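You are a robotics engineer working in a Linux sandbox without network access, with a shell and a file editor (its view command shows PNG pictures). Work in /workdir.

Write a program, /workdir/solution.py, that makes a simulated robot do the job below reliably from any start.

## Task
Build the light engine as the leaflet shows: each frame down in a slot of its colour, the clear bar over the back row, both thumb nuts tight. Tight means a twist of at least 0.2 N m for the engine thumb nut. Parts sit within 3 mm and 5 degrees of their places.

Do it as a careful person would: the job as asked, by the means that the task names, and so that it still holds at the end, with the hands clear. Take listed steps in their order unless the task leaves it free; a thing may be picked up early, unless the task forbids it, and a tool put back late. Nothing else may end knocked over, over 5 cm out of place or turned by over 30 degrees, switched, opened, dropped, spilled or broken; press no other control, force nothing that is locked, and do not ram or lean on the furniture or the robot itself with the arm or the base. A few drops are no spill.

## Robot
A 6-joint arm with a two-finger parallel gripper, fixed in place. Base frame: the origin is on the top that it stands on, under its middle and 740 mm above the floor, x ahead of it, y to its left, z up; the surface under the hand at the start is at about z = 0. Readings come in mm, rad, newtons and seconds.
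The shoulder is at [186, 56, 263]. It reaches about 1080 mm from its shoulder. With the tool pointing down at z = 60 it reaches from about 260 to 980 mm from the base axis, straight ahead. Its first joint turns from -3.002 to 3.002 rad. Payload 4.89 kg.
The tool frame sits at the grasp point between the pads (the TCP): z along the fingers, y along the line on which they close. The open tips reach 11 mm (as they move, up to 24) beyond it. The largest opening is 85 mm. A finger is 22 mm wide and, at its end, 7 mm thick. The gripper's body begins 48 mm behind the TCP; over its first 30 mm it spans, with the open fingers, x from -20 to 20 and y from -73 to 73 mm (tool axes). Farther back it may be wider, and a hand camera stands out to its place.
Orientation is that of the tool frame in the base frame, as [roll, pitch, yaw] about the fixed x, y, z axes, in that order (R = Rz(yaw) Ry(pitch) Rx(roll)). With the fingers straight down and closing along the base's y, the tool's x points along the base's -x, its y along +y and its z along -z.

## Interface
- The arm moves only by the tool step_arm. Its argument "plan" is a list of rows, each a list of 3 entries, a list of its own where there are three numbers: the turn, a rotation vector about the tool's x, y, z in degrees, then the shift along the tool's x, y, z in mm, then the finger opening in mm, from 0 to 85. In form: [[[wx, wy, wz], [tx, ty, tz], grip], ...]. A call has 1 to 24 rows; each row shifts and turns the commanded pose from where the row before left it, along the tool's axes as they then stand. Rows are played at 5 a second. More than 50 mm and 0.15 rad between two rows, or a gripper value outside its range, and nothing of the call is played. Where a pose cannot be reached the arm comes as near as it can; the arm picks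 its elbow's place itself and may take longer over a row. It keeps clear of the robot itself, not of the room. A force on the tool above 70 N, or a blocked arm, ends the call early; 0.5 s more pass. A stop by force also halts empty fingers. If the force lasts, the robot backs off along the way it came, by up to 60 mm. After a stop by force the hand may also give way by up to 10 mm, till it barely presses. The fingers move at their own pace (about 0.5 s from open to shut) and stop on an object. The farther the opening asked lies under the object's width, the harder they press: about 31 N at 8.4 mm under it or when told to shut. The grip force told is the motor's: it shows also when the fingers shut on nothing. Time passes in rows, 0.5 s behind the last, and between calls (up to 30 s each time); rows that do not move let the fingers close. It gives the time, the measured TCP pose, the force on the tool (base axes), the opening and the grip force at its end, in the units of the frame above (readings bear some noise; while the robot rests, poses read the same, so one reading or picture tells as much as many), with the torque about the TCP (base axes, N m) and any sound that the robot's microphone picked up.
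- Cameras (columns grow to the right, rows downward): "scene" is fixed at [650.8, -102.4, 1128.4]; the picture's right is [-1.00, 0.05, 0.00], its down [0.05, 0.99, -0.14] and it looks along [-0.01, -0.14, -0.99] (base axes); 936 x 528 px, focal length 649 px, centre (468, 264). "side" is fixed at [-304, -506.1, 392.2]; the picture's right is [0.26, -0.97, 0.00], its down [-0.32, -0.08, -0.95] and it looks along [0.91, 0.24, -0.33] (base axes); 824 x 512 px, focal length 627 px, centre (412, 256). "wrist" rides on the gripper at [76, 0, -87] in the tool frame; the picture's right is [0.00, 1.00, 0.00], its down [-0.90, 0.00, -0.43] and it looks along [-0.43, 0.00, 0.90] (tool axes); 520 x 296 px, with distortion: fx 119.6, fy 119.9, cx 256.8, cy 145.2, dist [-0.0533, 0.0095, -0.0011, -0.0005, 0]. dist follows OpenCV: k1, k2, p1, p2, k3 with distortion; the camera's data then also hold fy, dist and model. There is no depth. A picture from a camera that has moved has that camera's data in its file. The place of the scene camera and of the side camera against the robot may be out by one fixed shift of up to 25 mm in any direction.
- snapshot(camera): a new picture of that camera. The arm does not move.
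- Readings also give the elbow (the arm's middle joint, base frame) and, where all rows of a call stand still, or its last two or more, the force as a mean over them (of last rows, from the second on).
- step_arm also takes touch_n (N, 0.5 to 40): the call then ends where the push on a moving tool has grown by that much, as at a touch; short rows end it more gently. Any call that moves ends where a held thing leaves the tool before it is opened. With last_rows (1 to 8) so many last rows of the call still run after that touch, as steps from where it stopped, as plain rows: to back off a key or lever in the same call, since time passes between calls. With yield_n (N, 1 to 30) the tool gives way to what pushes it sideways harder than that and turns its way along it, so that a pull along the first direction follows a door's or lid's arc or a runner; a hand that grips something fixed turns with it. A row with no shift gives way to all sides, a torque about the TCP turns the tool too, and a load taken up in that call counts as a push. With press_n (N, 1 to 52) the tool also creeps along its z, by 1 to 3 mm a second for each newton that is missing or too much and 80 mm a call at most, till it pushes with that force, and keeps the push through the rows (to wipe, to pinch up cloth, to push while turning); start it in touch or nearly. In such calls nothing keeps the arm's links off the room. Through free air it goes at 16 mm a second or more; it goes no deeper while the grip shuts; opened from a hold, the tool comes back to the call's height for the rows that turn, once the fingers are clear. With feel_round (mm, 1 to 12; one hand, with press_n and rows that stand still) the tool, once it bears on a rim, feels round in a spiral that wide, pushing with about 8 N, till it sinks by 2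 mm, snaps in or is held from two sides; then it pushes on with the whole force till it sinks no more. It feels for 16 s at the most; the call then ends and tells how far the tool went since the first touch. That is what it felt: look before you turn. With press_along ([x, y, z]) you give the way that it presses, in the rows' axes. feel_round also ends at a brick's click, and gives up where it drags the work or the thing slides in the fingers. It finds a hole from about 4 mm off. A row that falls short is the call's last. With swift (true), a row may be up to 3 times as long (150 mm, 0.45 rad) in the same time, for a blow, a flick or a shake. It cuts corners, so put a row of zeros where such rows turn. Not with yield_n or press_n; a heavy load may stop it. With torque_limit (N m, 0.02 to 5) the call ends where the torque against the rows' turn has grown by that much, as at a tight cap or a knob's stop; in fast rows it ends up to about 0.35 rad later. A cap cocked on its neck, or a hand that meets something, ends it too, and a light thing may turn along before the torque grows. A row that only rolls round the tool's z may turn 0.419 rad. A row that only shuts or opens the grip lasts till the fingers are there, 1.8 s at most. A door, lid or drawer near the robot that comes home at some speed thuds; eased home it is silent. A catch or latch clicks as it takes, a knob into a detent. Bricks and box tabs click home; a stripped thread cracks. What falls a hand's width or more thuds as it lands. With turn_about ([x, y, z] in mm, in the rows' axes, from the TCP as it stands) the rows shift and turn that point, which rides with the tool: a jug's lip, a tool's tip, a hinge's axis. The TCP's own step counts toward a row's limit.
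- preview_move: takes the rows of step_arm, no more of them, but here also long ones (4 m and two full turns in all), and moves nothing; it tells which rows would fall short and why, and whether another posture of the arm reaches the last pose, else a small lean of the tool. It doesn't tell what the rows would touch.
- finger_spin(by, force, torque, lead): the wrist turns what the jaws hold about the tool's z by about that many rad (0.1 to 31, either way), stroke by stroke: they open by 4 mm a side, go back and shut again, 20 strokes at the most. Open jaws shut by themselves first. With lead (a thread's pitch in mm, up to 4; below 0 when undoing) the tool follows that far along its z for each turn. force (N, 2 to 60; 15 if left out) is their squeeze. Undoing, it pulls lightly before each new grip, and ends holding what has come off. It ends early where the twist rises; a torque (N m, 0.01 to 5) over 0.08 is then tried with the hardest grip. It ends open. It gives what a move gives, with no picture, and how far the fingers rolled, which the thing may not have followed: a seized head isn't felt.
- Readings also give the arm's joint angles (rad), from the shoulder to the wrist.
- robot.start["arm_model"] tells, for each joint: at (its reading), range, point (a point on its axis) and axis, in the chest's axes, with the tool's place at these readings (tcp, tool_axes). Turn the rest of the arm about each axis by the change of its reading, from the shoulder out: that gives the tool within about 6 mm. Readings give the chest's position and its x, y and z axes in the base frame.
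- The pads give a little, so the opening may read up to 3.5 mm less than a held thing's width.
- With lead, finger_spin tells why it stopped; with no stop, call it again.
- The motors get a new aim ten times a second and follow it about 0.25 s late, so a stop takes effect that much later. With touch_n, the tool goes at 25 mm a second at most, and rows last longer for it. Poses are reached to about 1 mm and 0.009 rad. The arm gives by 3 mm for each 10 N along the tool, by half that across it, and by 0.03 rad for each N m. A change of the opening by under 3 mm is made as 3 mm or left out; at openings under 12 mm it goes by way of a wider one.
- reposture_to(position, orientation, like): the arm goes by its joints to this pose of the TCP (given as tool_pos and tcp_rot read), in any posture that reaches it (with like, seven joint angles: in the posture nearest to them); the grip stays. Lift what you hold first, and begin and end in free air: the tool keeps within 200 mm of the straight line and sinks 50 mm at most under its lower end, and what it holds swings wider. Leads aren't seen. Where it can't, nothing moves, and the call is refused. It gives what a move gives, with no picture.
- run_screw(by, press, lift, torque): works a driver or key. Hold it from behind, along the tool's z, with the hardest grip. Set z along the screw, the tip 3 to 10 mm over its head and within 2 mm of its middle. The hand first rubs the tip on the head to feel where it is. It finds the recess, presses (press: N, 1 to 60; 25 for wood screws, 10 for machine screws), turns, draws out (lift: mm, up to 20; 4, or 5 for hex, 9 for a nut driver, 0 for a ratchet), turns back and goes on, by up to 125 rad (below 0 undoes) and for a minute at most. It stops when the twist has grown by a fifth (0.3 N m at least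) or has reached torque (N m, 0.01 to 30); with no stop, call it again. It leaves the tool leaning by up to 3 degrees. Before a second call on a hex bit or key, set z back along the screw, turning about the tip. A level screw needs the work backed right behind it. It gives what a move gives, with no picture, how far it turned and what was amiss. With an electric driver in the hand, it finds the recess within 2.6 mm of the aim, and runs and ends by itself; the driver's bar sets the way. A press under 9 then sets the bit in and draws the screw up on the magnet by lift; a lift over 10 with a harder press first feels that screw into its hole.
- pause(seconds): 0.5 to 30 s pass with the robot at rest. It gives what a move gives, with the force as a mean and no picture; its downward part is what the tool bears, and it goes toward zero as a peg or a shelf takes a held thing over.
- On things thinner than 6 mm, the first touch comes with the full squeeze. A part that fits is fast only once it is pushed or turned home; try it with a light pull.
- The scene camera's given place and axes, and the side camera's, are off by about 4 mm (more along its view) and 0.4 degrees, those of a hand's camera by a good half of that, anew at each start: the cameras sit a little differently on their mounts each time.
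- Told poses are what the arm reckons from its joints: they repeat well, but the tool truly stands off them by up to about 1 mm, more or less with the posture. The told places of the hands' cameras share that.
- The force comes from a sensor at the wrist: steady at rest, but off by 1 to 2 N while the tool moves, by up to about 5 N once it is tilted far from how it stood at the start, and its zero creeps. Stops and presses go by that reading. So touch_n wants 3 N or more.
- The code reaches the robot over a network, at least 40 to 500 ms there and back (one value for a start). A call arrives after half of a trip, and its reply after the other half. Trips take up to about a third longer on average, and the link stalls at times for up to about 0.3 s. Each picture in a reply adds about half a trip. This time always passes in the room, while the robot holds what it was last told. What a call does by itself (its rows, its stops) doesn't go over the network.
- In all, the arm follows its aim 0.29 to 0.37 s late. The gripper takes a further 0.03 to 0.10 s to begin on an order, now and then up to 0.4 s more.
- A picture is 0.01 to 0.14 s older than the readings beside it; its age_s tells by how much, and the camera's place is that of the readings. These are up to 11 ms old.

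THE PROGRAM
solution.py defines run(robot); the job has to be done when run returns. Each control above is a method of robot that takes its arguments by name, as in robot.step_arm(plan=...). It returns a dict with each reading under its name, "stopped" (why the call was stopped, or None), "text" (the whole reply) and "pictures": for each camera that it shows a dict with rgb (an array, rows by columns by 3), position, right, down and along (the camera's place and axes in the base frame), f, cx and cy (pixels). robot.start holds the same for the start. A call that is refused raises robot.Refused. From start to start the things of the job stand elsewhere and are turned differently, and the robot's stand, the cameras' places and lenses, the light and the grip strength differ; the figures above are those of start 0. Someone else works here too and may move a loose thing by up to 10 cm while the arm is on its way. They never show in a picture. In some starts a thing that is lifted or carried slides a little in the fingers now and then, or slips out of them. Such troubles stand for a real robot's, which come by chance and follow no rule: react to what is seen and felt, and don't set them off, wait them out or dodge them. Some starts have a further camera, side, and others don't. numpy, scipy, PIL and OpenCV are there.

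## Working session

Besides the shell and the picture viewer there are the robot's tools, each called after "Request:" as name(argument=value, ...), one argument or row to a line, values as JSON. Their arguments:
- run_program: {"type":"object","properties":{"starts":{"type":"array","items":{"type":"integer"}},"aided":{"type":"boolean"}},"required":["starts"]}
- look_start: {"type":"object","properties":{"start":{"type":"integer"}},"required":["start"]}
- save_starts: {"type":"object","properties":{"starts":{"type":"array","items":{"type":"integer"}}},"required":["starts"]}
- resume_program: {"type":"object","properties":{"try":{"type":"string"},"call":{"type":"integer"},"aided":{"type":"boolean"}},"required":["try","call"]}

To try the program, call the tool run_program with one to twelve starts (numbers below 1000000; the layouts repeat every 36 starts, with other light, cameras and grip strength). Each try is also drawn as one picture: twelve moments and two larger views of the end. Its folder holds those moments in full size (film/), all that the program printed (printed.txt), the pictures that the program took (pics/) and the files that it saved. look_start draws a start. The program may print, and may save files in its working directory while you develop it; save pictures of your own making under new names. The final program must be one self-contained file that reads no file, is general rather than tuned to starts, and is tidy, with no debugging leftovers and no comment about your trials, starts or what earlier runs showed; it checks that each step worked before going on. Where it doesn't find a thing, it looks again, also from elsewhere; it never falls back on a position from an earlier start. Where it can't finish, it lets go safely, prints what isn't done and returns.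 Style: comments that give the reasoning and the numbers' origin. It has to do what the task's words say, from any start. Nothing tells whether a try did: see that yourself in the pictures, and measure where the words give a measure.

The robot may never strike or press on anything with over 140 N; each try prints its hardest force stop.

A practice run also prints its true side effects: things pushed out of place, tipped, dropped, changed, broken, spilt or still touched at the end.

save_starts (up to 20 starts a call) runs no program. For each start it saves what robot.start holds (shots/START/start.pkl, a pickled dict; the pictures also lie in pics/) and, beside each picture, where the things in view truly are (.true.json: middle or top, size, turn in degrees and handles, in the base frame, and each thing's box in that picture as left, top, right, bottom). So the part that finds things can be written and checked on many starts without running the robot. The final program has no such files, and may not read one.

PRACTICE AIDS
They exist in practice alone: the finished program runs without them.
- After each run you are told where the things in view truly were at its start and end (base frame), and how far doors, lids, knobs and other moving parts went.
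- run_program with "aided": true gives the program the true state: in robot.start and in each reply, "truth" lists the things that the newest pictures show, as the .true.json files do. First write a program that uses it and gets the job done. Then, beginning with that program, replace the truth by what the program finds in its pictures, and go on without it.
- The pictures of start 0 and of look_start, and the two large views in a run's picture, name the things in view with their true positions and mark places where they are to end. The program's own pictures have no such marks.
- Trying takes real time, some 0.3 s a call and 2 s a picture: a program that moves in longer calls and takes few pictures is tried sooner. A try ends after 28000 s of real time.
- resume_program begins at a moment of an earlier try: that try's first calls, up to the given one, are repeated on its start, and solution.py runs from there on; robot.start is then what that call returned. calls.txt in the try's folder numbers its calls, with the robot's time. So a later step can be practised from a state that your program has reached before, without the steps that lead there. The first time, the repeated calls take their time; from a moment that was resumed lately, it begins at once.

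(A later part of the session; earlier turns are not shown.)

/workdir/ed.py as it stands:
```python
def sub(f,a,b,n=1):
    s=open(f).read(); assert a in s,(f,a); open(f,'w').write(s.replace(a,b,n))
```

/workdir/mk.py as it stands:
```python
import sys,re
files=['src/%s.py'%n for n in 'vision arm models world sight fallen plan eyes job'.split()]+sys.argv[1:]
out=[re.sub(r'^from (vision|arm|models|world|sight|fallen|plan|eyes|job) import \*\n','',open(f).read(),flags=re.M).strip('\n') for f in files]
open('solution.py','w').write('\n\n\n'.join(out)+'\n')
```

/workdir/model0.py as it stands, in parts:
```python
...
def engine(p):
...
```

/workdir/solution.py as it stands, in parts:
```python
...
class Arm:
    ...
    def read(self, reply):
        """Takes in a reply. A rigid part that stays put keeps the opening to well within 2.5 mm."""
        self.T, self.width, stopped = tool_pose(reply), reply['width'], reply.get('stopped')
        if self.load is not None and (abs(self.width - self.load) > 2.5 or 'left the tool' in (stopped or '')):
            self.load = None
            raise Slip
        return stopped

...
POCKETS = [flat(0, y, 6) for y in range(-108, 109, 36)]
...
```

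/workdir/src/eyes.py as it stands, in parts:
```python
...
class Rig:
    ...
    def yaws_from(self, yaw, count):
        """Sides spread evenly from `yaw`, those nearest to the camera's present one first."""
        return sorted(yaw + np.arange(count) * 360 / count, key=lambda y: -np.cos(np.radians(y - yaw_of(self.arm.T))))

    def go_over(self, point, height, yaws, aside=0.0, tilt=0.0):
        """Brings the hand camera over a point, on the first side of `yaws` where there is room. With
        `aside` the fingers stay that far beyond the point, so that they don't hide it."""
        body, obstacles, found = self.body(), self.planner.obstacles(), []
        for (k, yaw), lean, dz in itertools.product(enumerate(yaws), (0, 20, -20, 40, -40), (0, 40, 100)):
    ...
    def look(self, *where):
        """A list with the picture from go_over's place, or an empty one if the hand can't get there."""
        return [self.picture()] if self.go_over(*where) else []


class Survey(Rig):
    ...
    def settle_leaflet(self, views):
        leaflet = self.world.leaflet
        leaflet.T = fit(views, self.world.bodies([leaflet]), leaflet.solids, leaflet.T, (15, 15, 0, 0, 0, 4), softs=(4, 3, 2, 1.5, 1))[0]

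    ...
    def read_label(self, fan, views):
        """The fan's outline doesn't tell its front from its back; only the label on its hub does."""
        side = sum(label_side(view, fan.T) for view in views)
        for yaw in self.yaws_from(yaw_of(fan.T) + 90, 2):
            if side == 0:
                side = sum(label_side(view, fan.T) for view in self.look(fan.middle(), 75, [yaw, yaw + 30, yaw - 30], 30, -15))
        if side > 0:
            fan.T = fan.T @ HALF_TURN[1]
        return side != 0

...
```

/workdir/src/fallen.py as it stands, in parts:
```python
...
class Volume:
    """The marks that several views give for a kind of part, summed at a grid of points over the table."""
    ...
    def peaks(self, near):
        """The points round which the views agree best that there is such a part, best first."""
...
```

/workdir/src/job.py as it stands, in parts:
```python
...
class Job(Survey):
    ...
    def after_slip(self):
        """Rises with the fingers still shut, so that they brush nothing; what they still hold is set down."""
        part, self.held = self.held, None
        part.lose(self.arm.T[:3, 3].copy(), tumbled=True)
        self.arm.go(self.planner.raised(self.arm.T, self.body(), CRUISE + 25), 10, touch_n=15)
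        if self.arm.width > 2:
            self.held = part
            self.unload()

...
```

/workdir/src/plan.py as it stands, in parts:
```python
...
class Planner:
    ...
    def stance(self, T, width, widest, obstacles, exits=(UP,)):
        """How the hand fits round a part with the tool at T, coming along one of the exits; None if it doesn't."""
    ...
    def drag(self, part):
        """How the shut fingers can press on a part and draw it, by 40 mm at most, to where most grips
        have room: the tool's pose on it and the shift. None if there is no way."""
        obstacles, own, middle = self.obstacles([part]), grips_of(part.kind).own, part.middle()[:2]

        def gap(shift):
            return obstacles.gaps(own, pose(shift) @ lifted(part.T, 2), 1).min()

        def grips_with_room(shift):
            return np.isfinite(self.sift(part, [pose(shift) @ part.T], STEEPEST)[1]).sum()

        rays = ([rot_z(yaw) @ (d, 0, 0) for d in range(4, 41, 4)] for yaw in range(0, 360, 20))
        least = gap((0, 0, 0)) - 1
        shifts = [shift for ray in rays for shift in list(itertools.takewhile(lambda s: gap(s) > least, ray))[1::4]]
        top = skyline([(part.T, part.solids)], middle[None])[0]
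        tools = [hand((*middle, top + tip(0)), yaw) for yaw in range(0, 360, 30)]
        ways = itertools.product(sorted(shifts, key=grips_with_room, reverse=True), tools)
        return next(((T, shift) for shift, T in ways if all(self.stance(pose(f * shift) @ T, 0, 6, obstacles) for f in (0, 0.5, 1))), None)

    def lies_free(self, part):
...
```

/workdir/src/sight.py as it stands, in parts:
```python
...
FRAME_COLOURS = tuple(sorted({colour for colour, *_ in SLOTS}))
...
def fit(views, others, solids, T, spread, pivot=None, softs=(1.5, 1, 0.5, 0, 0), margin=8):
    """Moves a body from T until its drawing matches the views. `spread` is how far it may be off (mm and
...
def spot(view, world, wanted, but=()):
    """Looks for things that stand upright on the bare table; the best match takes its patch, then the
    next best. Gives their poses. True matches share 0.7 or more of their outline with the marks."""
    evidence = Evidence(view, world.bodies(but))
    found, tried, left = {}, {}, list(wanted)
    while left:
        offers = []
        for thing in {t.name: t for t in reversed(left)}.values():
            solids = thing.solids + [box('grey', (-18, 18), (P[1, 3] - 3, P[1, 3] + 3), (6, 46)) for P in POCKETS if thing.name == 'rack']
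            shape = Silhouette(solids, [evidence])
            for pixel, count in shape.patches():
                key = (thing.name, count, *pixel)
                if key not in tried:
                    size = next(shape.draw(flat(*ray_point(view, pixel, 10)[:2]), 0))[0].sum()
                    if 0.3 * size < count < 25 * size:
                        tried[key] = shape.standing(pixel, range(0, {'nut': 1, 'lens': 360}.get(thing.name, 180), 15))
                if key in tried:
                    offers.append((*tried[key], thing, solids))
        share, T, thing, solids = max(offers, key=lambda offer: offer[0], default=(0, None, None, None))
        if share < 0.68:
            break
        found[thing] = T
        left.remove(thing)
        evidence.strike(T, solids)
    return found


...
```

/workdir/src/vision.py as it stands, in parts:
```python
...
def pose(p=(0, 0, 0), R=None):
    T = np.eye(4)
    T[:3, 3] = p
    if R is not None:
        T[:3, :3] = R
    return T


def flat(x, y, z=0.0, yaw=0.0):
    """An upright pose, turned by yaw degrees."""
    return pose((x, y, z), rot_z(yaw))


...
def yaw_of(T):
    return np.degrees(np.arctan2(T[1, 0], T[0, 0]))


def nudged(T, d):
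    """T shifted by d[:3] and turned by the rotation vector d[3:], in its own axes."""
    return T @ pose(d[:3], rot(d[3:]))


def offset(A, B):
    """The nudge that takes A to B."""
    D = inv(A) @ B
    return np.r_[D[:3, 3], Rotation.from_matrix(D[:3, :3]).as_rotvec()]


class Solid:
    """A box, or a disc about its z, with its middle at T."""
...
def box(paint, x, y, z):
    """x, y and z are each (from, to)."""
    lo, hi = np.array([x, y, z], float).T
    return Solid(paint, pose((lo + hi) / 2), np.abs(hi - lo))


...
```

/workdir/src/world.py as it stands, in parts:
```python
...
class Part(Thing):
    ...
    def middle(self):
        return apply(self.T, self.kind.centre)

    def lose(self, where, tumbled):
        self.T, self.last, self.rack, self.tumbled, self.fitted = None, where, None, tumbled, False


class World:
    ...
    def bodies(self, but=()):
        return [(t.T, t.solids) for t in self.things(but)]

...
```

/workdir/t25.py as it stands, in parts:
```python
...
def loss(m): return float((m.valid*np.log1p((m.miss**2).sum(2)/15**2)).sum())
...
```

Request:
run_program(
  starts=[28,29,30,31],
)

```text
start 28: the program ran to its end; ended at 3468 s after 1631 calls; force stops 0; side effects: none; picture: runs/031_start28/film.png
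truly, at the start (base frame, mm): relay lens middle [322.0, -433.0, 26.0], turned 9.0 degrees; red picture panel middle [317.0, -397.0, 31.0], turned 9.0 degrees; fold mirror middle [312.0, -362.0, 26.0], turned 9.0 degrees; purple dichroic mirror middle [306.0, -326.0, 26.0], turned 9.0 degrees; fold mirror middle [301.0, -291.0, 26.0], turned 9.0 degrees; relay lens middle [295.0, -255.0, 26.0], turned 9.0 degrees; green picture panel middle [290.0, -219.0, 31.0], turned 9.0 degrees; lens array middle [781.0, -382.0, 26.0], turned 3.0 degrees; fold mirror middle [780.0, -346.0, 26.0], turned 3.0 degrees; blue picture panel middle [778.0, -310.0, 31.0], turned 3.0 degrees; polarising plate middle [776.0, -275.0, 26.0], turned 3.0 degrees; yellow dichroic mirror middle [774.0, -239.0, 26.0], turned 3.0 degrees; lens array middle [773.0, -203.0, 26.0], turned 3.0 degrees; condenser lens middle [771.0, -167.0, 26.0], turned 3.0 degrees; combining prism middle [339.0, -514.0, 17.0], turned -82.0 degrees; flanged zoom lens middle [872.0, -241.0, 24.0], turned 65.0 degrees
truly, at the end (base frame, mm): relay lens middle [422.0, -232.0, 32.0], turned 0.0 degrees; red picture panel middle [463.0, -270.0, 37.0], turned 90.0 degrees; fold mirror middle [421.0, -270.0, 32.0], turned 135.0 degrees; purple dichroic mirror middle [498.0, -194.0, 32.0], turned 45.0 degrees; fold mirror middle [574.0, -270.0, 32.0], turned -135.0 degrees; relay lens middle [459.0, -194.0, 32.0], turned 90.0 degrees; green picture panel middle [498.0, -236.0, 37.0], turned 0.0 degrees; lens array middle [687.0, -194.0, 32.0], turned -90.0 degrees; fold mirror middle [421.0, -194.0, 32.0], turned 45.0 degrees; blue picture panel middle [531.0, -270.0, 37.0], turned -90.0 degrees; polarising plate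 middle [635.0, -194.0, 32.0], turned -90.0 degrees; yellow dichroic mirror middle [574.0, -194.0, 32.0], turned 45.0 degrees; lens array middle [661.0, -194.0, 32.0], turned -89.0 degrees; condenser lens middle [609.0, -194.0, 32.0], turned 90.0 degrees; combining prism middle [497.0, -270.0, 29.0], turned -90.0 degrees; flanged zoom lens middle [497.0, -334.0, 36.0], turned -1.0 degrees
Done: every part is in its place and both thumb nuts are tight.

start 29: the program ran to its end; ended at 2537 s after 1343 calls; force stops 0; side effects: none; picture: runs/031_start29/film.png
truly, at the start (base frame, mm): relay lens middle [368.0, -5.0, 26.0], turned -43.0 degrees; red picture panel middle [392.0, 21.0, 31.0], turned -43.0 degrees; fold mirror middle [417.0, 48.0, 26.0], turned -43.0 degrees; purple dichroic mirror middle [442.0, 74.0, 26.0], turned -43.0 degrees; fold mirror middle [466.0, 100.0, 26.0], turned -43.0 degrees; relay lens middle [491.0, 126.0, 26.0], turned -43.0 degrees; green picture panel middle [515.0, 153.0, 31.0], turned -43.0 degrees; lens array middle [701.0, -400.0, 26.0], turned -48.0 degrees; fold mirror middle [727.0, -376.0, 26.0], turned -48.0 degrees; blue picture panel middle [754.0, -352.0, 31.0], turned -48.0 degrees; polarising plate middle [781.0, -328.0, 26.0], turned -48.0 degrees; yellow dichroic mirror middle [808.0, -304.0, 26.0], turned -48.0 degrees; lens array middle [835.0, -280.0, 26.0], turned -48.0 degrees; condenser lens middle [862.0, -256.0, 26.0], turned -48.0 degrees; combining prism middle [522.0, -231.0, 17.0], turned -115.0 degrees; flanged zoom lens middle [903.0, -315.0, 24.0], turned -41.0 degrees
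truly, at the end (base frame, mm): relay lens middle [611.0, 34.0, 32.0], turned -135.0 degrees; red picture panel middle [560.0, -22.0, 37.0], turned 45.0 degrees; fold mirror middle [638.0, -100.0, 32.0], turned 0.0 degrees; purple dichroic mirror middle [638.0, 7.0, 32.0], turned -179.0 degrees; fold mirror middle [530.0, 7.0, 32.0], turned -90.0 degrees; relay lens middle [557.0, 34.0, 32.0], turned -45.0 degrees; green picture panel middle [608.0, -22.0, 37.0], turned -45.0 degrees; lens array middle [772.0, -126.0, 32.0], turned 45.0 degrees; fold mirror middle [584.0, 61.0, 32.0], turned 1.0 degrees; blue picture panel middle [608.0, -70.0, 37.0], turned 45.0 degrees; polarising plate middle [735.0, -90.0, 32.0], turned 45.0 degrees; yellow dichroic mirror middle [692.0, -46.0, 32.0], turned 0.0 degrees; lens array middle [754.0, -108.0, 32.0], turned 45.0 degrees; condenser lens middle [717.0, -71.0, 32.0], turned 45.0 degrees; combining prism middle [584.0, -46.0, 29.0], turned -135.0 degrees; flanged zoom lens middle [538.0, -91.0, 36.0], turned -45.0 degrees
Done: every part is in its place and both thumb nuts are tight.

start 30: the program ran to its end; ended at 2462 s after 1094 calls; force stops 0; side effects: none; picture: runs/031_start30/film.png
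truly, at the start (base frame, mm): relay lens middle [275.0, -360.0, 26.0], turned -7.0 degrees; red picture panel middle [280.0, -325.0, 31.0], turned -7.0 degrees; fold mirror middle [284.0, -289.0, 26.0], turned -7.0 degrees; purple dichroic mirror middle [288.0, -253.0, 26.0], turned -7.0 degrees; fold mirror middle [292.0, -217.0, 26.0], turned -7.0 degrees; relay lens middle [297.0, -182.0, 26.0], turned -7.0 degrees; green picture panel middle [301.0, -146.0, 31.0], turned -7.0 degrees; lens array middle [776.0, -393.0, 26.0], turned -1.0 degrees; fold mirror middle [776.0, -357.0, 26.0], turned -1.0 degrees; blue picture panel middle [777.0, -321.0, 31.0], turned -1.0 degrees; polarising plate middle [778.0, -285.0, 26.0], turned -1.0 degrees; yellow dichroic mirror middle [779.0, -249.0, 26.0], turned -1.0 degrees; lens array middle [780.0, -213.0, 26.0], turned -1.0 degrees; condenser lens middle [781.0, -177.0, 26.0], turned -1.0 degrees; combining prism middle [189.0, -454.0, 17.0], turned 47.0 degrees; flanged zoom lens middle [979.0, -257.0, 24.0], turned -87.0 degrees
truly, at the end (base frame, mm): relay lens middle [422.0, -232.0, 32.0], turned 0.0 degrees; red picture panel middle [464.0, -270.0, 37.0], turned -90.0 degrees; fold mirror middle [422.0, -270.0, 32.0], turned -45.0 degrees; purple dichroic mirror middle [498.0, -194.0, 32.0], turned 44.0 degrees; fold mirror middle [574.0, -270.0, 32.0], turned 44.0 degrees; relay lens middle [460.0, -194.0, 32.0], turned 90.0 degrees; green picture panel middle [498.0, -236.0, 37.0], turned 0.0 degrees; lens array middle [662.0, -194.0, 32.0], turned -89.0 degrees; fold mirror middle [422.0, -194.0, 32.0], turned 45.0 degrees; blue picture panel middle [532.0, -270.0, 37.0], turned -90.0 degrees; polarising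 plate middle [636.0, -194.0, 32.0], turned -90.0 degrees; yellow dichroic mirror middle [574.0, -194.0, 32.0], turned 45.0 degrees; lens array middle [688.0, -194.0, 32.0], turned -90.0 degrees; condenser lens middle [610.0, -194.0, 32.0], turned -90.0 degrees; combining prism middle [498.0, -270.0, 29.0], turned 90.0 degrees; flanged zoom lens middle [498.0, -334.0, 36.0], turned 0.0 degrees
Done: every part is in its place and both thumb nuts are tight.

start 31: the program ran to its end; ended at 3247 s after 1456 calls; force stops 0; side effects: none; picture: runs/031_start31/film.png
truly, at the start (base frame, mm): relay lens middle [836.0, -288.0, 26.0], turned -165.0 degrees; red picture panel middle [846.0, -323.0, 31.0], turned -165.0 degrees; fold mirror middle [855.0, -358.0, 26.0], turned -165.0 degrees; purple dichroic mirror middle [864.0, -392.0, 26.0], turned -165.0 degrees; fold mirror middle [873.0, -427.0, 26.0], turned -165.0 degrees; relay lens middle [883.0, -462.0, 26.0], turned -165.0 degrees; green picture panel middle [892.0, -497.0, 31.0], turned -165.0 degrees; lens array middle [337.0, -249.0, 26.0], turned -178.0 degrees; fold mirror middle [338.0, -285.0, 26.0], turned -178.0 degrees; blue picture panel middle [339.0, -321.0, 31.0], turned -178.0 degrees; polarising plate middle [340.0, -357.0, 26.0], turned -178.0 degrees; yellow dichroic mirror middle [341.0, -393.0, 26.0], turned -178.0 degrees; lens array middle [342.0, -429.0, 26.0], turned -178.0 degrees; condenser lens middle [343.0, -465.0, 26.0], turned -178.0 degrees; combining prism middle [1016.0, -174.0, 17.0], turned -154.0 degrees; flanged zoom lens middle [182.0, -341.0, 24.0], turned 116.0 degrees
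truly, at the end (base frame, mm): relay lens middle [690.0, -456.0, 32.0], turned 89.0 degrees; red picture panel middle [686.0, -380.0, 37.0], turned -90.0 degrees; fold mirror middle [576.0, -380.0, 32.0], turned -135.0 degrees; purple dichroic mirror middle [652.0, -456.0, 32.0], turned -135.0 degrees; fold mirror middle [728.0, -380.0, 32.0], turned 135.0 degrees; relay lens middle [728.0, -418.0, 32.0], turned 0.0 degrees; green picture panel middle [652.0, -414.0, 37.0], turned -179.0 degrees; lens array middle [462.0, -456.0, 32.0], turned -90.0 degrees; fold mirror middle [728.0, -456.0, 32.0], turned -135.0 degrees; blue picture panel middle [618.0, -380.0, 37.0], turned -91.0 degrees; polarising plate middle [514.0, -456.0, 32.0], turned 90.0 degrees; yellow dichroic mirror middle [576.0, -456.0, 32.0], turned -136.0 degrees; lens array middle [488.0, -456.0, 32.0], turned -90.0 degrees; condenser lens middle [540.0, -456.0, 32.0], turned -90.0 degrees; combining prism middle [652.0, -380.0, 29.0], turned -179.0 degrees; flanged zoom lens middle [652.0, -316.0, 36.0], turned -180.0 degrees
Done: every part is in its place and both thumb nuts are tight.
```

```bash
cd /workdir; W=300 python3 t28.py 31; grep -h -A16 "FORCED DRAG" runs/031_*/log.txt | grep -E "DRAG|to12" | sed 's/^ *//' | cut -c1-150 | head -40
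```

```text
28 5 brown ok x x (233 -380 40 u180) w36:45>45t (376 -574 3 u90) w36:45>45t (256 -654 -0 u0) w36:0>0e
28 6 brown ok (473 -339 18 u105) w36:1>1t (179 -431 3 u90) w36:0>0t (384 -609 3 u90) w36:45>45t (252 -656 -0 u0) w36:0>0e
28 11 teal ok (609 -216 15 u90) NONE (609 -216 15 u90) NONE (614 -240 15 u90) w40:0>0t (384 -610 3 u90) w36:60>30t (491 -593 -0 u0) w36:0>0e
28 12 pink ok (776 -274 6 u0) w36:0>0e
28 13 white ok x (773 -202 6 u0) w36:0>0e
28 14 white ok x (579 -422 5 u90) w40:8>0t (511 -596 3 u90) w36:60>30t (252 -655 0 u0) w36:0>0e
28 15 fan ok (657 -343 10 u78) w40:3>3t (164 -398 6 u90) w40:22>68t SLIP (140 -461 6 u90) w40:22>68t (430 -595 0 u0) w40:0>0e feel
28 16 lens ok (566 -348 24 u76) w44:14>14t (145 -409 23 u90) w6:45>45t (372 -624 0 u0) w40:0>0e
28 17 bar ok (579 -329 41 u14) w14:14>0t SLIP (558 -434 0 u0) w14:0>0e
28 19 nut ok (426 -198 77 u176) w25:4>4t (190 -382 20 u180) (191 -382 20 u180) w25:52>38t (446 -477 13 u90) w25:38>52t (582 -505 -0 u0) w25:0>0e feel
29 4 brown ok (710 -190 12 u0) w36:0>0e SLIP (664 -222 7 u80) w36:3>3t (395 221 3 u90) w36:60>30t (515 302 -0 u0) w36:0>0e
29 8 purple ok (493 41 14 u54) w6:1>1t (473 -212 18 u90) w6:52>38t (563 -297 -0 u0) w36:0>0e
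29 10 orange ok (423 -56 3 u90) w40:0>0t (582 -296 3 u90) w36:60>30t (597 -483 -0 u0) w36:0>0e
29 13 white ok (808 -204 -0 u0) w36:0>0e feel
29 15 fan ok (783 -252 -0 u0) w40:0>0e
29 16 lens ok (487 -32 54 u169) w40:3>3t SLIP (457 -85 1 u8) w40:8>0t (562 -519 46 u176) w40:18>68t (540 -516 31 u90) w52:30>60t (592 -500 0 u0) w40:0>0e SLIP (585 -314 0 u0) w40:0>0e
29 17 bar ok (462 -239 0 u0) w14:0>0e
29 19 nut ok w25:15>15e feel !fit x (770 -250 20 u180) w25:52>38t (482 -220 13 u90) w25:38>52t (444 -349 -0 u0) w25:0>0e
30 1 red ok (363 -328 22 u90) w6:0>0t (116 -397 18 u90) w6:45>45t (251 -506 -0 u0) w36:0>0e feel
30 13 white ok x x (682 -399 40 u180) w36:30>60t (351 -658 3 u90) w36:60>30t (252 -538 -0 u0) w36:0>0e
30 14 white ok x (712 -203 16 u49) w6:14>14t (344 -681 3 u90) w36:60>30t (372 -657 -0 u0) w36:0>0e
30 15 fan ok (618 -407 6 u90) w40:22>68t (311 -507 -0 u0) w40:0>0e
30 19 nut ok (661 -244 25 u90) NONE (662 -244 25 u90) NONE (691 -253 25 u90) w25:15>0t (602 -483 13 u90) w25:38>52t (491 -506 -0 u0) w25:0>0e
31 0 prism ok (980 -202 0 u0) w30:15>15e
31 5 brown ok (848 -449 3 u90) w36:22>68t (479 -43 -0 u0) (487 -43 3 u90) w36:60>30t (629 -16 -0 u0) w36:0>0e
31 9 orange ok (775 -534 3 u90) x w36:22>68t!pick (708 -550 3 u90) w36:0>0t (285 -688 3 u90) w36:30>60t (297 -677 0 u0) w36:0>0e
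31 10 orange ok (698 -312 7 u90) w36:0>0t (492 -59 3 u90) w36:60>30t (626 -20 0 u0) w36:0>0e
31 11 teal ok (392 -471 0 u0) w6:0>0e
31 15 fan ok (446 -523 6 u90) w40:22>68t (299 -590 0 u0) w40:0>0e
31 16 lens ok (659 -292 35 u90) w44:1>1t (465 29 23 u90) w6:45>45t (718 -49 0 u0) w40:0>0e
31 18 nut ok (726 -516 13 u90) w25:0>0t (500 -162 13 u90) (529 -163 6 u57) w25:27>30t (552 -42 13 u90) w25:45>45t (566 -139 -0 u0) w25:0>0e feel
31 19 nut ok (813 -238 13 u90) w25:0>0t (740 -50 13 u90) (746 -50 13 u90) w25:45>45t (716 -139 -0 u0) w25:0>0e
FORCED DRAG nut (190.5 -382.0 20.0 y122.8 u180.0)
#1505 step pr5,to12 rows20 t3072 (188.8 -382.5 42.5 y-0.2 u179.6) F [0.3 0.8 2.9] w0.0 STOP  3: TOUCH by as much as was asked; the c   
FORCED DRAG brown (478.9 -43.2 -0.0 y-179.6 u0.0)
#260 step pr5,to12 rows20 t514 (509.3 -17.3 51.8 y-0.2 u179.8) F [-0.4  0.5 -0.1] w0.0    
FORCED DRAG nut (499.9 -161.5 12.7 y45.1 u90.0)
#1176 step pr5,to12 rows20 t2351 (537.5 -142.4 33.1 y-0.1 u179.9) F [-0.4  0.   0.1] w0.0    
FORCED DRAG nut (740.1 -49.9 12.7 y90.5 u90.0)
#1369 step pr5,to12 rows4 t2929 (758.6 -49.3 49.4 y0.3 u179.5) F [-3.1 -0.4  6.4] w0.0    
```

```bash
cd /workdir && cp -r src old/src_031 && python3 mk.py && wc solution.py && sed -n 20,300p src/vision.py; python3 -m pyflakes solution.py 2>&1 | head; awk 'length>140' solution.py | wc -l
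```

```text
  2184  15268 115685 solution.py


# ---------------------------------------------------------------------------------------------
# Poses and solids.
# ---------------------------------------------------------------------------------------------

def rot(vector):
    return cv2.Rodrigues(np.asarray(vector, float))[0]


def rot_z(degrees):
    return rot([0, 0, np.radians(degrees)])


def pose(p=(0, 0, 0), R=None):
    T = np.eye(4)
    T[:3, 3] = p
    if R is not None:
        T[:3, :3] = R
    return T


def flat(x, y, z=0.0, yaw=0.0):
    """An upright pose, turned by yaw degrees."""
    return pose((x, y, z), rot_z(yaw))


def lifted(T, dz):
    return pose((0, 0, dz)) @ T


def inv(T):
    return pose(-T[:3, :3].T @ T[:3, 3], T[:3, :3].T)


def apply(T, X):
    return np.asarray(X, float) @ T[:3, :3].T + T[:3, 3]


def yaw_of(T):
    return np.degrees(np.arctan2(T[1, 0], T[0, 0]))


def nudged(T, d):
    """T shifted by d[:3] and turned by the rotation vector d[3:], in its own axes."""
    return T @ pose(d[:3], rot(d[3:]))


def offset(A, B):
    """The nudge that takes A to B."""
    D = inv(A) @ B
    return np.r_[D[:3, 3], Rotation.from_matrix(D[:3, :3]).as_rotvec()]


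class Solid:
    """A box, or a disc about its z, with its middle at T."""

    def __init__(self, paint, T, size, round_=False):
        self.paint, self.T, self.half, self.round = paint, T, np.array(size, float) / 2, round_


def box(paint, x, y, z):
    """x, y and z are each (from, to)."""
    lo, hi = np.array([x, y, z], float).T
    return Solid(paint, pose((lo + hi) / 2), np.abs(hi - lo))


def disc(paint, x, y, z, diameter):
    return Solid(paint, pose((x, y, (z[0] + z[1]) / 2)), (diameter, diameter, z[1] - z[0]), True)


def placed(T, solids):
    return [Solid(s.paint, T @ s.T, 2 * s.half, s.round) for s in solids]


# A wide lens bends straight edges, so a box's extent in a picture is taken from the middles of its edges too.
HULL = np.array([[x, y, z] for x in (-1, 0, 1) for y in (-1, 0, 1) for z in (-1, 0, 1)], float)
CORNERS = HULL[np.all(HULL != 0, axis=1)]
RIMS = np.array([[np.cos(a), np.sin(a), z] for a in np.arange(12) * np.pi / 6 for z in (-1, 1)])


def outline(solid):
    """The points whose convex hull is the solid."""
    return apply(solid.T, (RIMS if solid.round else CORNERS) * solid.half)


# ---------------------------------------------------------------------------------------------
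# Drawing models, and comparing the drawing with a picture.
# ---------------------------------------------------------------------------------------------

class View:
    """A picture with its camera's pose T and lens; `valid` weighs its pixels."""
    _rays = {}

    def __init__(self, picture):
        self.rgb = picture['rgb'].astype(np.float32)
        self.h, self.w = self.rgb.shape[:2]
        axes = np.array([picture[k] for k in ('right', 'down', 'along')], float).T
        self.T = pose(picture['position'], Rotation.from_matrix(axes).as_matrix())
        self.f = np.array([picture['f'], picture.get('fy', picture['f'])], float)
        self.c = np.array([picture['cx'], picture['cy']], float)
        self.dist = np.array(picture.get('dist', np.zeros(5)), float)
        self.valid = np.ones((self.h, self.w), np.float32)

    def pixels(self, C):
        """Where points in the camera's frame show. The lens formula is cut off well outside the picture."""
        z = np.maximum(C[..., 2], 1.0)
        x, y = C[..., 0] / z, C[..., 1] / z
        k1, k2, p1, p2, k3 = self.dist
        r2 = np.minimum(x * x + y * y, 9.0)
        k = 1 + r2 * (k1 + r2 * (k2 + r2 * k3))
        return np.stack([x * k + 2 * p1 * x * y + p2 * (r2 + 2 * x * x),
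                         y * k + 2 * p2 * x * y + p1 * (r2 + 2 * y * y)], -1) * self.f + self.c

    def project(self, X):
        return self.pixels(apply(inv(self.T), X))

    def rays(self, fine):
        """The slopes (x / z, y / z) of fine x fine rays through each pixel, found by inverting the lens step by step."""
        key = (self.w, self.h, fine, *self.f, *self.c, *self.dist)
        if key not in View._rays:
            u, v = np.meshgrid((np.arange(self.w * fine) + 0.5) / fine - 0.5,
                               (np.arange(self.h * fine) + 0.5) / fine - 0.5)
            x, y = (u - self.c[0]) / self.f[0], (v - self.c[1]) / self.f[1]
            if self.dist.any():
                for _ in range(25):
                    miss = (np.dstack([u, v]) - self.pixels(np.dstack([x, y, np.ones_like(x)]))) / self.f
                    x, y = x + 0.8 * miss[..., 0], y + 0.8 * miss[..., 1]
            View._rays[key] = (x.astype(np.float32), y.astype(np.float32))
        return View._rays[key]

    def window(self, T, solids, margin):
        """The pixels (left, top, right, bottom) round a body."""
        X = np.concatenate([apply(T @ s.T, HULL * s.half) for s in solids])
        uv = self.project(X)
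        lo = np.clip(np.floor(uv.min(0) - margin), 0, [self.w, self.h]).astype(int)
        hi = np.clip(np.ceil(uv.max(0) + margin + 1), 0, [self.w, self.h]).astype(int)
        return lo[0], lo[1], hi[0], hi[1]


def cast(solid, origin, d):
    """Rays origin + t d in a solid's frame: the t at which they enter it, whether they do, and the axis of that face."""
    hx, hy, hz = solid.half.astype(np.float32)
    with np.errstate(divide='ignore', invalid='ignore'):
        def slab(k, h):
            a, b = (-h - origin[k]) / d[k], (h - origin[k]) / d[k]
            return np.minimum(a, b), np.maximum(a, b)
        z_in, z_out = slab(2, hz)
        if solid.round:
            a = d[0] * d[0] + d[1] * d[1]
            side = origin[0] * d[1] - origin[1] * d[0]
            mid = -(origin[0] * d[0] + origin[1] * d[1]) / a
            reach = np.sqrt(hx * hx * a - side * side) / a
            near, far = np.maximum(mid - reach, z_in), np.minimum(mid + reach, z_out)
            face = np.where(z_in >= near, 2, 0)
        else:
            (x_in, x_out), (y_in, y_out) = slab(0, hx), slab(1, hy)
            near = np.maximum(np.maximum(x_in, y_in), z_in)
            far = np.minimum(np.minimum(x_out, y_out), z_out)
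            face = np.where(z_in >= near, 2, np.where(y_in >= near, 1, 0))
        return near, (near < far) & (near > 0), face


def render(view, bodies, window, fine):
    """Draws bodies, each (pose, solids), with fine x fine rays for each pixel of a window. Gives for each
    ray the number of the face that it meets and its depth, the faces as (body, paint, side), and the rays.
    Where a face is seen through something clear, it counts as a face of that."""
    x0, y0, x1, y1 = window
    rx, ry = (r[y0 * fine:y1 * fine, x0 * fine:x1 * fine] for r in view.rays(fine))
    depth, label = np.full(rx.shape, 1e5, np.float32), np.zeros(rx.shape, np.int32)
    faces, shown, to_camera = {(-1, 'table', 2): 0}, [], inv(view.T)
    for number, (T, solids) in enumerate(bodies):
        if solids:
            poses = to_camera @ T @ np.array([s.T for s in solids])
            hulls = (HULL * np.array([s.half for s in solids])[:, None]) @ poses[:, :3, :3].transpose(0, 2, 1) + poses[:, None, :3, 3]
            uv = (view.pixels(hulls) + 0.5 - [x0, y0]) * fine
            lo, hi = (np.clip(edge, 0, rx.shape[::-1]).astype(int) for edge in (uv.min(1) - fine, uv.max(1) + fine + 1))
            shown += [(number, solids[k], poses[k], np.s_[lo[k, 1]:hi[k, 1], lo[k, 0]:hi[k, 0]])
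                      for k in np.flatnonzero(np.all(lo < hi, axis=1) & (hulls[..., 2].max(1) > 1))]
    for number, s, M, part in sorted(shown, key=lambda item: item[1].paint == 'clear'):
        R = M[:3, :3].astype(np.float32)
        d = [R[0, k] * rx[part] + R[1, k] * ry[part] + R[2, k] for k in range(3)]
        near, hit, side = cast(s, (-M[:3, :3].T @ M[:3, 3]).astype(np.float32), d)
        hit &= near < depth[part]
        if hit.any():
            sides = (0, 0, 2) if s.paint.endswith('.') else (0, 1, 2)
            sides, side = np.unique(label[part][hit], return_inverse=True) if s.paint == 'clear' else (sides, side[hit])
            label[part][hit] = np.array([faces.setdefault((number, s.paint, k), len(faces)) for k in sides])[side]
            np.copyto(depth[part], near, where=hit)
    return label, depth, list(faces), (rx, ry)


def blur(image, sigma):
    return cv2.GaussianBlur(image, (0, 0), sigma, borderType=cv2.BORDER_REPLICATE)


def smooth(image, cell):
    """A quick, wide blur."""
    h, w = image.shape[:2]
    small = cv2.resize(image, (max(1, w // cell), max(1, h // cell)), interpolation=cv2.INTER_AREA)
    return cv2.resize(blur(small, 1.0), (w, h), interpolation=cv2.INTER_LINEAR)


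class Match:
    """How well a drawing of bodies explains a window of a view. Light and colours differ, so each face is
    given the colour that suits the picture best, and only the places of the edges are judged. `soften`
    blurs both sides, so that edges draw each other from farther off; `sharp` is the camera's own blur in pixels."""

    def __init__(self, view, bodies, window, fine=3, soften=0.0, sharp=0.9):
        self.view, self.bodies, self.window, self.fine = view, bodies, window, fine
        x0, y0, x1, y1 = window
        h, w = y1 - y0, x1 - x0
        self.label, self.depth, self.faces, self.rays = render(view, bodies, window, fine)
        self.sigma = float(np.hypot(sharp, soften))
        self.image = view.rgb[y0:y1, x0:x1]
        valid = view.valid[y0:y1, x0:x1]
        if soften:
            self.image, valid = blur(self.image, soften), np.clip(5 * blur(valid, soften) - 4, 0, 1)
        self.cell = (np.arange(h * fine)[:, None] // fine) * w + np.arange(w * fine) // fine
        n = len(self.faces)
        cover = np.bincount((self.label * (h * w) + self.cell).ravel(), minlength=n * h * w)
        cover = cover.astype(np.float32).reshape(n, h, w) / fine ** 2
        self.cover = cover = np.array([blur(c, self.sigma) for c in cover])
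        A, I = cover.reshape(n, -1), self.image.reshape(-1, 3)
        self.area = A @ valid.ravel()
        # The faces' colours by least squares; the second round discounts highlights and things that aren't modelled.
        weight = valid
        for _ in range(2):
            Aw = A * weight.ravel()
            mean = Aw @ I / (Aw.sum(1)[:, None] + 1e-6)
            self.colours = np.linalg.solve(Aw @ A.T + 0.3 * np.eye(n), Aw @ I + 0.3 * mean).astype(np.float32)
            miss = self.image - (A.T @ self.colours).reshape(h, w, 3)
            weight = valid / (1 + (miss ** 2).sum(2) / 60 ** 2)
        # Shadows make the colour of a large face drift, which is taken from its inside, away from the edges.
        self.shade = {}
        cell = int(4 + 5 * soften)
        for k in np.flatnonzero(self.area > 6 * cell ** 2):
            inner = (cover[k] ** 4 * weight)[..., None]
            self.shade[k] = smooth(inner * miss, cell) / (smooth(inner, cell)[..., None] + 0.02)
        for k, shade in self.shade.items():
            miss = miss - cover[k][..., None] * shade
        # Grain stays under 15 levels; far larger misses are something else than a misplaced edge, and weigh less.
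        self.miss = miss
        self.weight = valid / (1 + blur((miss ** 2).sum(2), 1.0) / 30 ** 2)
        self.loss = float((valid * np.log1p((miss ** 2).sum(2) / 15 ** 2)).sum())

    def pixels_of(self, body):
        return sum(area for area, face in zip(self.area, self.faces) if face[0] == body)

    def slopes(self, body):
        """How the drawing changes with each of the six nudges of a body: an edge moves with the nearer
        of its two faces, and trades one's colour for the other's."""
        h, w = self.weight.shape
        owner, veiled = np.array([f[0] for f in self.faces]), np.array([f[1] == 'clear' for f in self.faces])[self.label]
        M, out = inv(self.view.T) @ self.bodies[body][0], np.zeros((6, 3, h * w), np.float32)
        for axis, (one, two) in enumerate(((np.s_[:, :-1], np.s_[:, 1:]), (np.s_[:-1], np.s_[1:]))):
            edge = (self.label[one] != self.label[two]) & ~(veiled[one] & veiled[two])
            a, b = self.label[one][edge], self.label[two][edge]
            first = self.depth[one][edge] < self.depth[two][edge]
            front = owner[np.where(first, a, b)]
            z = np.minimum(self.depth[one][edge], self.depth[two][edge])
            C = np.stack([self.rays[0][one][edge] * z, self.rays[1][one][edge] * z, z], 1).astype(float)
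            cells = self.cell[one][edge], self.cell[two][edge]
            jump = self.colours[b] - self.colours[a]
            for k, shade in self.shade.items():
                jump += ((b == k) * 1.0 - (a == k))[:, None] * shade.reshape(-1, 3)[cells[0]]
            base = self.view.pixels(C)[:, axis]
            grad = np.stack([self.view.pixels(C + 0.01 * M[:3, k])[:, axis] - base for k in range(3)], 1) / 0.01
            flow = np.c_[grad, np.cross(apply(inv(M), C), grad)] * (front == body)[:, None]
            for k in range(6):
                for c in range(3):
                    value = -flow[:, k] * jump[:, c] / (2 * self.fine)
                    out[k, c] += np.bincount(cells[0], value, h * w) + np.bincount(cells[1], value, h * w)
        return blur(np.ascontiguousarray(out.reshape(18, h, w).transpose(1, 2, 0)), self.sigma).reshape(h, w, 6, 3)

    def normal(self, body=0):
        """The normal equations for the nudge of a body that lessens the miss most."""
        J = self.slopes(body).transpose(0, 1, 3, 2).reshape(-1, 6).astype(float)
        Jw = J * np.repeat(self.weight.ravel(), 3)[:, None] / 30 ** 2
        return Jw.T @ J, Jw.T @ self.miss.ravel()
python3.13: No module named pyflakes
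7
```

View /workdir/runs/031_start29/film.png

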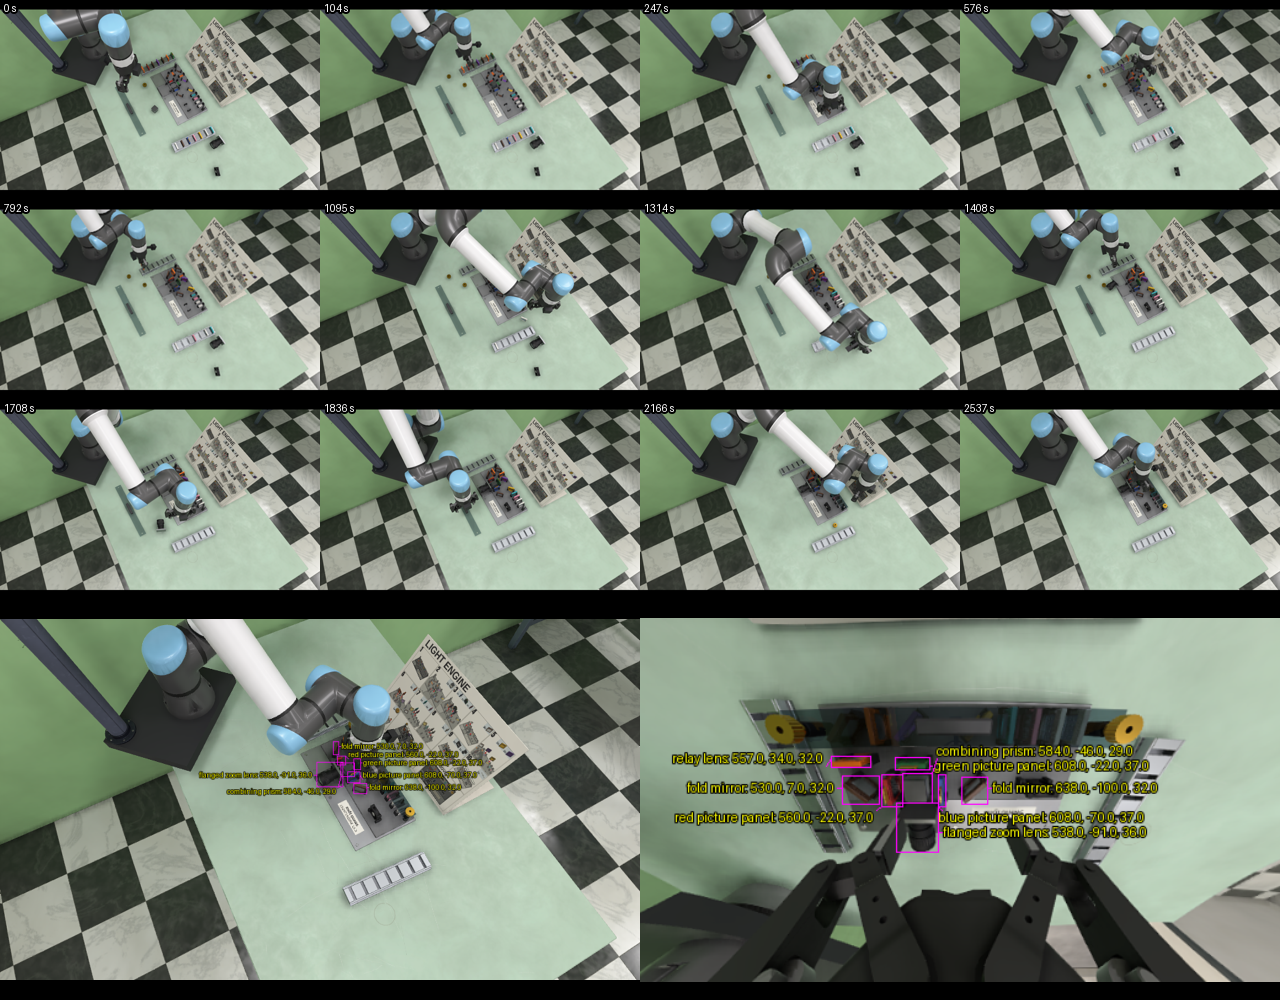

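```bash
cd /workdir && grep -n '.\{137,\}' src/*.py; python3 - <<'E'
import ast,re,collections
s=open('solution.py').read();t=ast.parse(s)
names=[n.name for n in ast.walk(t) if isinstance(n,(ast.FunctionDef,ast.ClassDef))]+[x.id for n in t.body if isinstance(n,ast.Assign) for tg in n.targets for x in ast.walk(tg) if isinstance(x,ast.Name)]
print('unused',[n for n in set(names) if len(re.findall(r'\b'+n+r'\b',s))<2])
attrs={n.attr for n in ast.walk(t) if isinstance(n,ast.Attribute) and isinstance(n.ctx,ast.Store)}
loads={n.attr for n in ast.walk(t) if isinstance(n,ast.Attribute) and isinstance(n.ctx,ast.Load)}
print('attrs',attrs-loads)
for f in ast.walk(t):
    if isinstance(f,ast.FunctionDef):
        st={n.id for n in ast.walk(f) if isinstance(n,ast.Name) and isinstance(n.ctx,ast.Store)}|{a.arg for a in f.args.args}
        ld={n.id for n in ast.walk(f) if isinstance(n,ast.Name) and isinstance(n.ctx,ast.Load)}
        if st-ld-{'_','self'}: print(f.name,st-ld-{'_','self'})
print(re.findall(r'.*(?:trial|start \d|earlier run|debug|open\(|pickle).*',s))
E
```

```text
src/eyes.py:107:        views = [self.view() for yaw in self.yaws_from(yaw_of(engine.T), 4) if self.go_over(engine.T[:3, 3], 130, [yaw, yaw + 30, yaw - 30])]
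src/eyes.py:122:            return np.concatenate([firm @ offset(T @ local, nudged(told, x[:6])) for told, local, firm in seen] + [x[:3] / 3, x[3:6] / 0.006])
src/eyes.py:152:            if part.T is None or part.rack or part.fitted or part.tumbled or np.linalg.norm(part.middle() - point) > 110 + part.kind.radius:
src/eyes.py:174:        tries = [fit(views, others, solids, rack.T @ flat(0, y), (10, 10, 0, 0, 0, 4), softs=(4, 3, 2, 1))[0] for y in range(-36, 37, 18)]
src/eyes.py:215:        leaflet.T = fit(views, self.world.bodies([leaflet]), leaflet.solids, leaflet.T, (15, 15, 0, 0, 0, 4), softs=(4, 3, 2, 1.5, 1))[0]
src/eyes.py:255:        views = [view for yaw in self.yaws_from(yaw_of(self.arm.T), 3) for view in self.look(point, height, [yaw, yaw + 30, yaw - 30], 30, -15)]
src/eyes.py:293:                points = Volume(part.kind, views + [scene], world.bodies(), world.bench.min(0), world.bench.max(0), 5.0).peaks(part.last)
src/fallen.py:107:        gain = (loss[-1] - loss[:-1]) * [(0.88 if spread is free else 1) * (0.91 if kind.name in FRAME_COLOURS and T[2, 2] < -0.97 else 1)
src/job.py:294:        views = [view for yaw in self.yaws_from(yaw_of(engine.T) + 90, 2) for view in self.look(engine.T[:3, 3], 130, [yaw, yaw + 30, yaw - 30])]
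src/plan.py:248:        return next(((T, shift) for shift, T in ways if all(self.stance(pose(f * shift) @ T, 0, 6, obstacles) for f in (0, 0.5, 1))), None)
src/sight.py:97:            self.known[paint] = (self.odd * like - np.where(self.bare, 1 - self.odd * (1 + like) / 2, (1 - self.odd) * (1 - like))) * self.counts
src/sight.py:246:            solids = thing.solids + [box('grey', (-18, 18), (P[1, 3] - 3, P[1, 3] + 3), (6, 46)) for P in POCKETS if thing.name == 'rack']
src/sight.py:300:    return Solid('arm.', pose((a + b) / 2, np.c_[x, np.cross(z, x), z]), (2 * radius, 2 * radius, np.linalg.norm(b - a) + 1.6 * radius), True)
src/world.py:121:            apart -= np.abs(axes @ a.transpose(0, 2, 1)) @ self.half[i, :, None] + np.abs(axes @ b.transpose(0, 2, 1)) @ other.half[j, :, None]
unused []
attrs {'cover'}
misfit {'row'}
['    def is_open(self, T, obstacles):', '        if best is None or not self.is_open(T, obstacles):', '        def is_open(T):', '                known[key] = self.is_open(T, obstacles)', '                if any(np.isfinite(cost[g]) and self.is_open(T @ grips.G[g], obstacles) for g in np.argsort(cost)[:6]):']
```

```bash
cd /workdir && export OMP_NUM_THREADS=1 OPENBLAS_NUM_THREADS=1; python3 - <<'E'
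from ed import sub
sub('src/vision.py','self.cover = cover = np.array','cover = np.array')
sub('src/eyes.py','''        return sorted(yaw + np.arange(count) * 360 / count, key=lambda y: -np.cos(np.radians(y - yaw_of(self.arm.T))))
''','''        return sorted(yaw + np.arange(count) * 360 / count, key=lambda y: -np.cos(np.radians(y - yaw_of(self.arm.T))))

    def sides(self, yaw, count):
        """The same, each side with the two next to it in case it has no room."""
        return [[side, side + 30, side - 30] for side in self.yaws_from(yaw, count)]
''')
sub('src/eyes.py','''for yaw in self.yaws_from(yaw_of(engine.T), 4) if self.go_over(engine.T[:3, 3], 130, [yaw, yaw + 30, yaw - 30])]''','''for yaws in self.sides(yaw_of(engine.T), 4) if self.go_over(engine.T[:3, 3], 130, yaws)]''')
sub('src/eyes.py','''for yaw in self.yaws_from(yaw_of(self.arm.T), 3) for view in self.look(point, height, [yaw, yaw + 30, yaw - 30], 30, -15)]''','''for yaws in self.sides(yaw_of(self.arm.T), 3) for view in self.look(point, height, yaws, 30, -15)]''')
sub('src/eyes.py','''        for yaw in self.yaws_from(yaw_of(fan.T) + 90, 2):''','''        for yaws in self.sides(yaw_of(fan.T) + 90, 2):''')
sub('src/eyes.py','''self.look(fan.middle(), 75, [yaw, yaw + 30, yaw - 30], 30, -15))''','''self.look(fan.middle(), 75, yaws, 30, -15))''')
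sub('src/job.py','''for yaw in self.yaws_from(yaw_of(engine.T) + 90, 2) for view in self.look(engine.T[:3, 3], 130, [yaw, yaw + 30, yaw - 30])]''','''for yaws in self.sides(yaw_of(engine.T) + 90, 2) for view in self.look(engine.T[:3, 3], 130, yaws)]''')
sub('src/eyes.py','''            return np.concatenate([firm @ offset(T @ local, nudged(told, x[:6])) for told, local, firm in seen] + [x[:3] / 3, x[3:6] / 0.006])
''','''            usual = [x[:3] / 3, x[3:6] / 0.006]    # the camera's mount is true to about 3 mm and 0.3 degrees
            return np.concatenate([firm @ offset(T @ local, nudged(told, x[:6])) for told, local, firm in seen] + usual)
''')
sub('src/eyes.py','''            if part.T is None or part.rack or part.fitted or part.tumbled or np.linalg.norm(part.middle() - point) > 110 + part.kind.radius:
''','''            stands = part.T is not None and not (part.rack or part.fitted or part.tumbled)
            if not stands or np.linalg.norm(part.middle() - point) > 110 + part.kind.radius:
''')
sub('src/eyes.py','''        tries = [fit(views, others, solids, rack.T @ flat(0, y), (10, 10, 0, 0, 0, 4), softs=(4, 3, 2, 1))[0] for y in range(-36, 37, 18)]
''','''        tries = [fit(views, others, solids, rack.T @ flat(0, y), (10, 10, 0, 0, 0, 4), softs=(4, 3, 2, 1))[0]
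                 for y in range(-36, 37, 18)]
''')
sub('src/eyes.py','''        leaflet = self.world.leaflet
        leaflet.T = fit(views, self.world.bodies([leaflet]), leaflet.solids,''','''        leaflet, others = self.world.leaflet, self.world.bodies([self.world.leaflet])
        leaflet.T = fit(views, others, leaflet.solids,''')
sub('src/eyes.py','''                points = Volume(part.kind, views + [scene], world.bodies(), world.bench.min(0), world.bench.max(0), 5.0).peaks(part.last)
''','''                volume = Volume(part.kind, views + [scene], world.bodies(), world.bench.min(0), world.bench.max(0), 5.0)
                points = volume.peaks(part.last)
''')
sub('src/fallen.py','''        gain = (loss[-1] - loss[:-1]) * [(0.88 if spread is free else 1) * (0.91 if kind.name in FRAME_COLOURS and T[2, 2] < -0.97 else 1)
                                         for T, spread in tries]
        return [tries[k] for k in np.argsort(-gain)]
''','''        odds = [(0.88 if spread is free else 1) * (0.91 if kind.name in FRAME_COLOURS and T[2, 2] < -0.97 else 1)
                for T, spread in tries]
        return [tries[k] for k in np.argsort((loss[:-1] - loss[-1]) * odds)]
''')
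sub('src/plan.py','''        ways = itertools.product(sorted(shifts, key=grips_with_room, reverse=True), tools)
        return next(((T, shift) for shift, T in ways if all(self.stance(pose(f * shift) @ T, 0, 6, obstacles) for f in (0, 0.5, 1))), None)
''','''        for shift, T in itertools.product(sorted(shifts, key=grips_with_room, reverse=True), tools):
            if all(self.stance(pose(f * shift) @ T, 0, 6, obstacles) for f in (0, 0.5, 1)):
                return T, shift
        return None
''')
sub('src/sight.py','''            self.known[paint] = (self.odd * like - np.where(self.bare, 1 - self.odd * (1 + like) / 2, (1 - self.odd) * (1 - like))) * self.counts
''','''            against = np.where(self.bare, 1 - self.odd * (1 + like) / 2, (1 - self.odd) * (1 - like))
            self.known[paint] = (self.odd * like - against) * self.counts
''')
sub('src/sight.py','''            solids = thing.solids + [box('grey', (-18, 18), (P[1, 3] - 3, P[1, 3] + 3), (6, 46)) for P in POCKETS if thing.name == 'rack']
''','''            solids = thing.solids + (frames if thing.name == 'rack' else [])
''')
sub('src/sight.py','''    found, tried, left = {}, {}, list(wanted)
''','''    frames = [box('grey', (-18, 18), (P[1, 3] - 3, P[1, 3] + 3), (6, 46)) for P in POCKETS]    # a rack's load, of any colour
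    found, tried, left = {}, {}, list(wanted)
''')
sub('src/sight.py','''    return Solid('arm.', pose((a + b) / 2, np.c_[x, np.cross(z, x), z]), (2 * radius, 2 * radius, np.linalg.norm(b - a) + 1.6 * radius), True)
''','''    size = (2 * radius, 2 * radius, np.linalg.norm(b - a) + 1.6 * radius)
    return Solid('arm.', pose((a + b) / 2, np.c_[x, np.cross(z, x), z]), size, True)
''')
sub('src/world.py','''            apart -= np.abs(axes @ a.transpose(0, 2, 1)) @ self.half[i, :, None] + np.abs(axes @ b.transpose(0, 2, 1)) @ other.half[j, :, None]
''','''            apart -= np.abs(axes @ a.transpose(0, 2, 1)) @ self.half[i, :, None]
            apart -= np.abs(axes @ b.transpose(0, 2, 1)) @ other.half[j, :, None]
''')
sub('src/job.py','''        part.lose(self.arm.T[:3, 3].copy(), tumbled=True)
''','''        print(f'The {part.name} part has slipped from the fingers and is sought.')
        part.lose(self.arm.T[:3, 3].copy(), tumbled=True)
''')
E
grep -n "\.cover" src/*.py; timeout 200 python3 t42.py 28.54:13:8; python3 mk.py && python3 -c "import solution" && md5sum solution.py && cp solution.py old/final_a.py
```

```text
28.54:13:8 white (635.0 -225.3 15.0 y-42.1 u90.0) 2.8 -> (635.0 -225.3 15.0 y-42.1 u90.0) [ 0.  1. -0.] 2.81 9s
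('(621.6 -240.1 40.0 y0.0 u180.0)', array([-6.13, -5.14,  0.  ])) 1s
24 (np.int64(40), '(624.3 -253.3 36.6 y137.9 u180.0)', '(404.6 -558.8 3.0 y-87.1 u90.0)')
aea0c23a3ac06e9891ca3a1b7e2f45e9  solution.py
```

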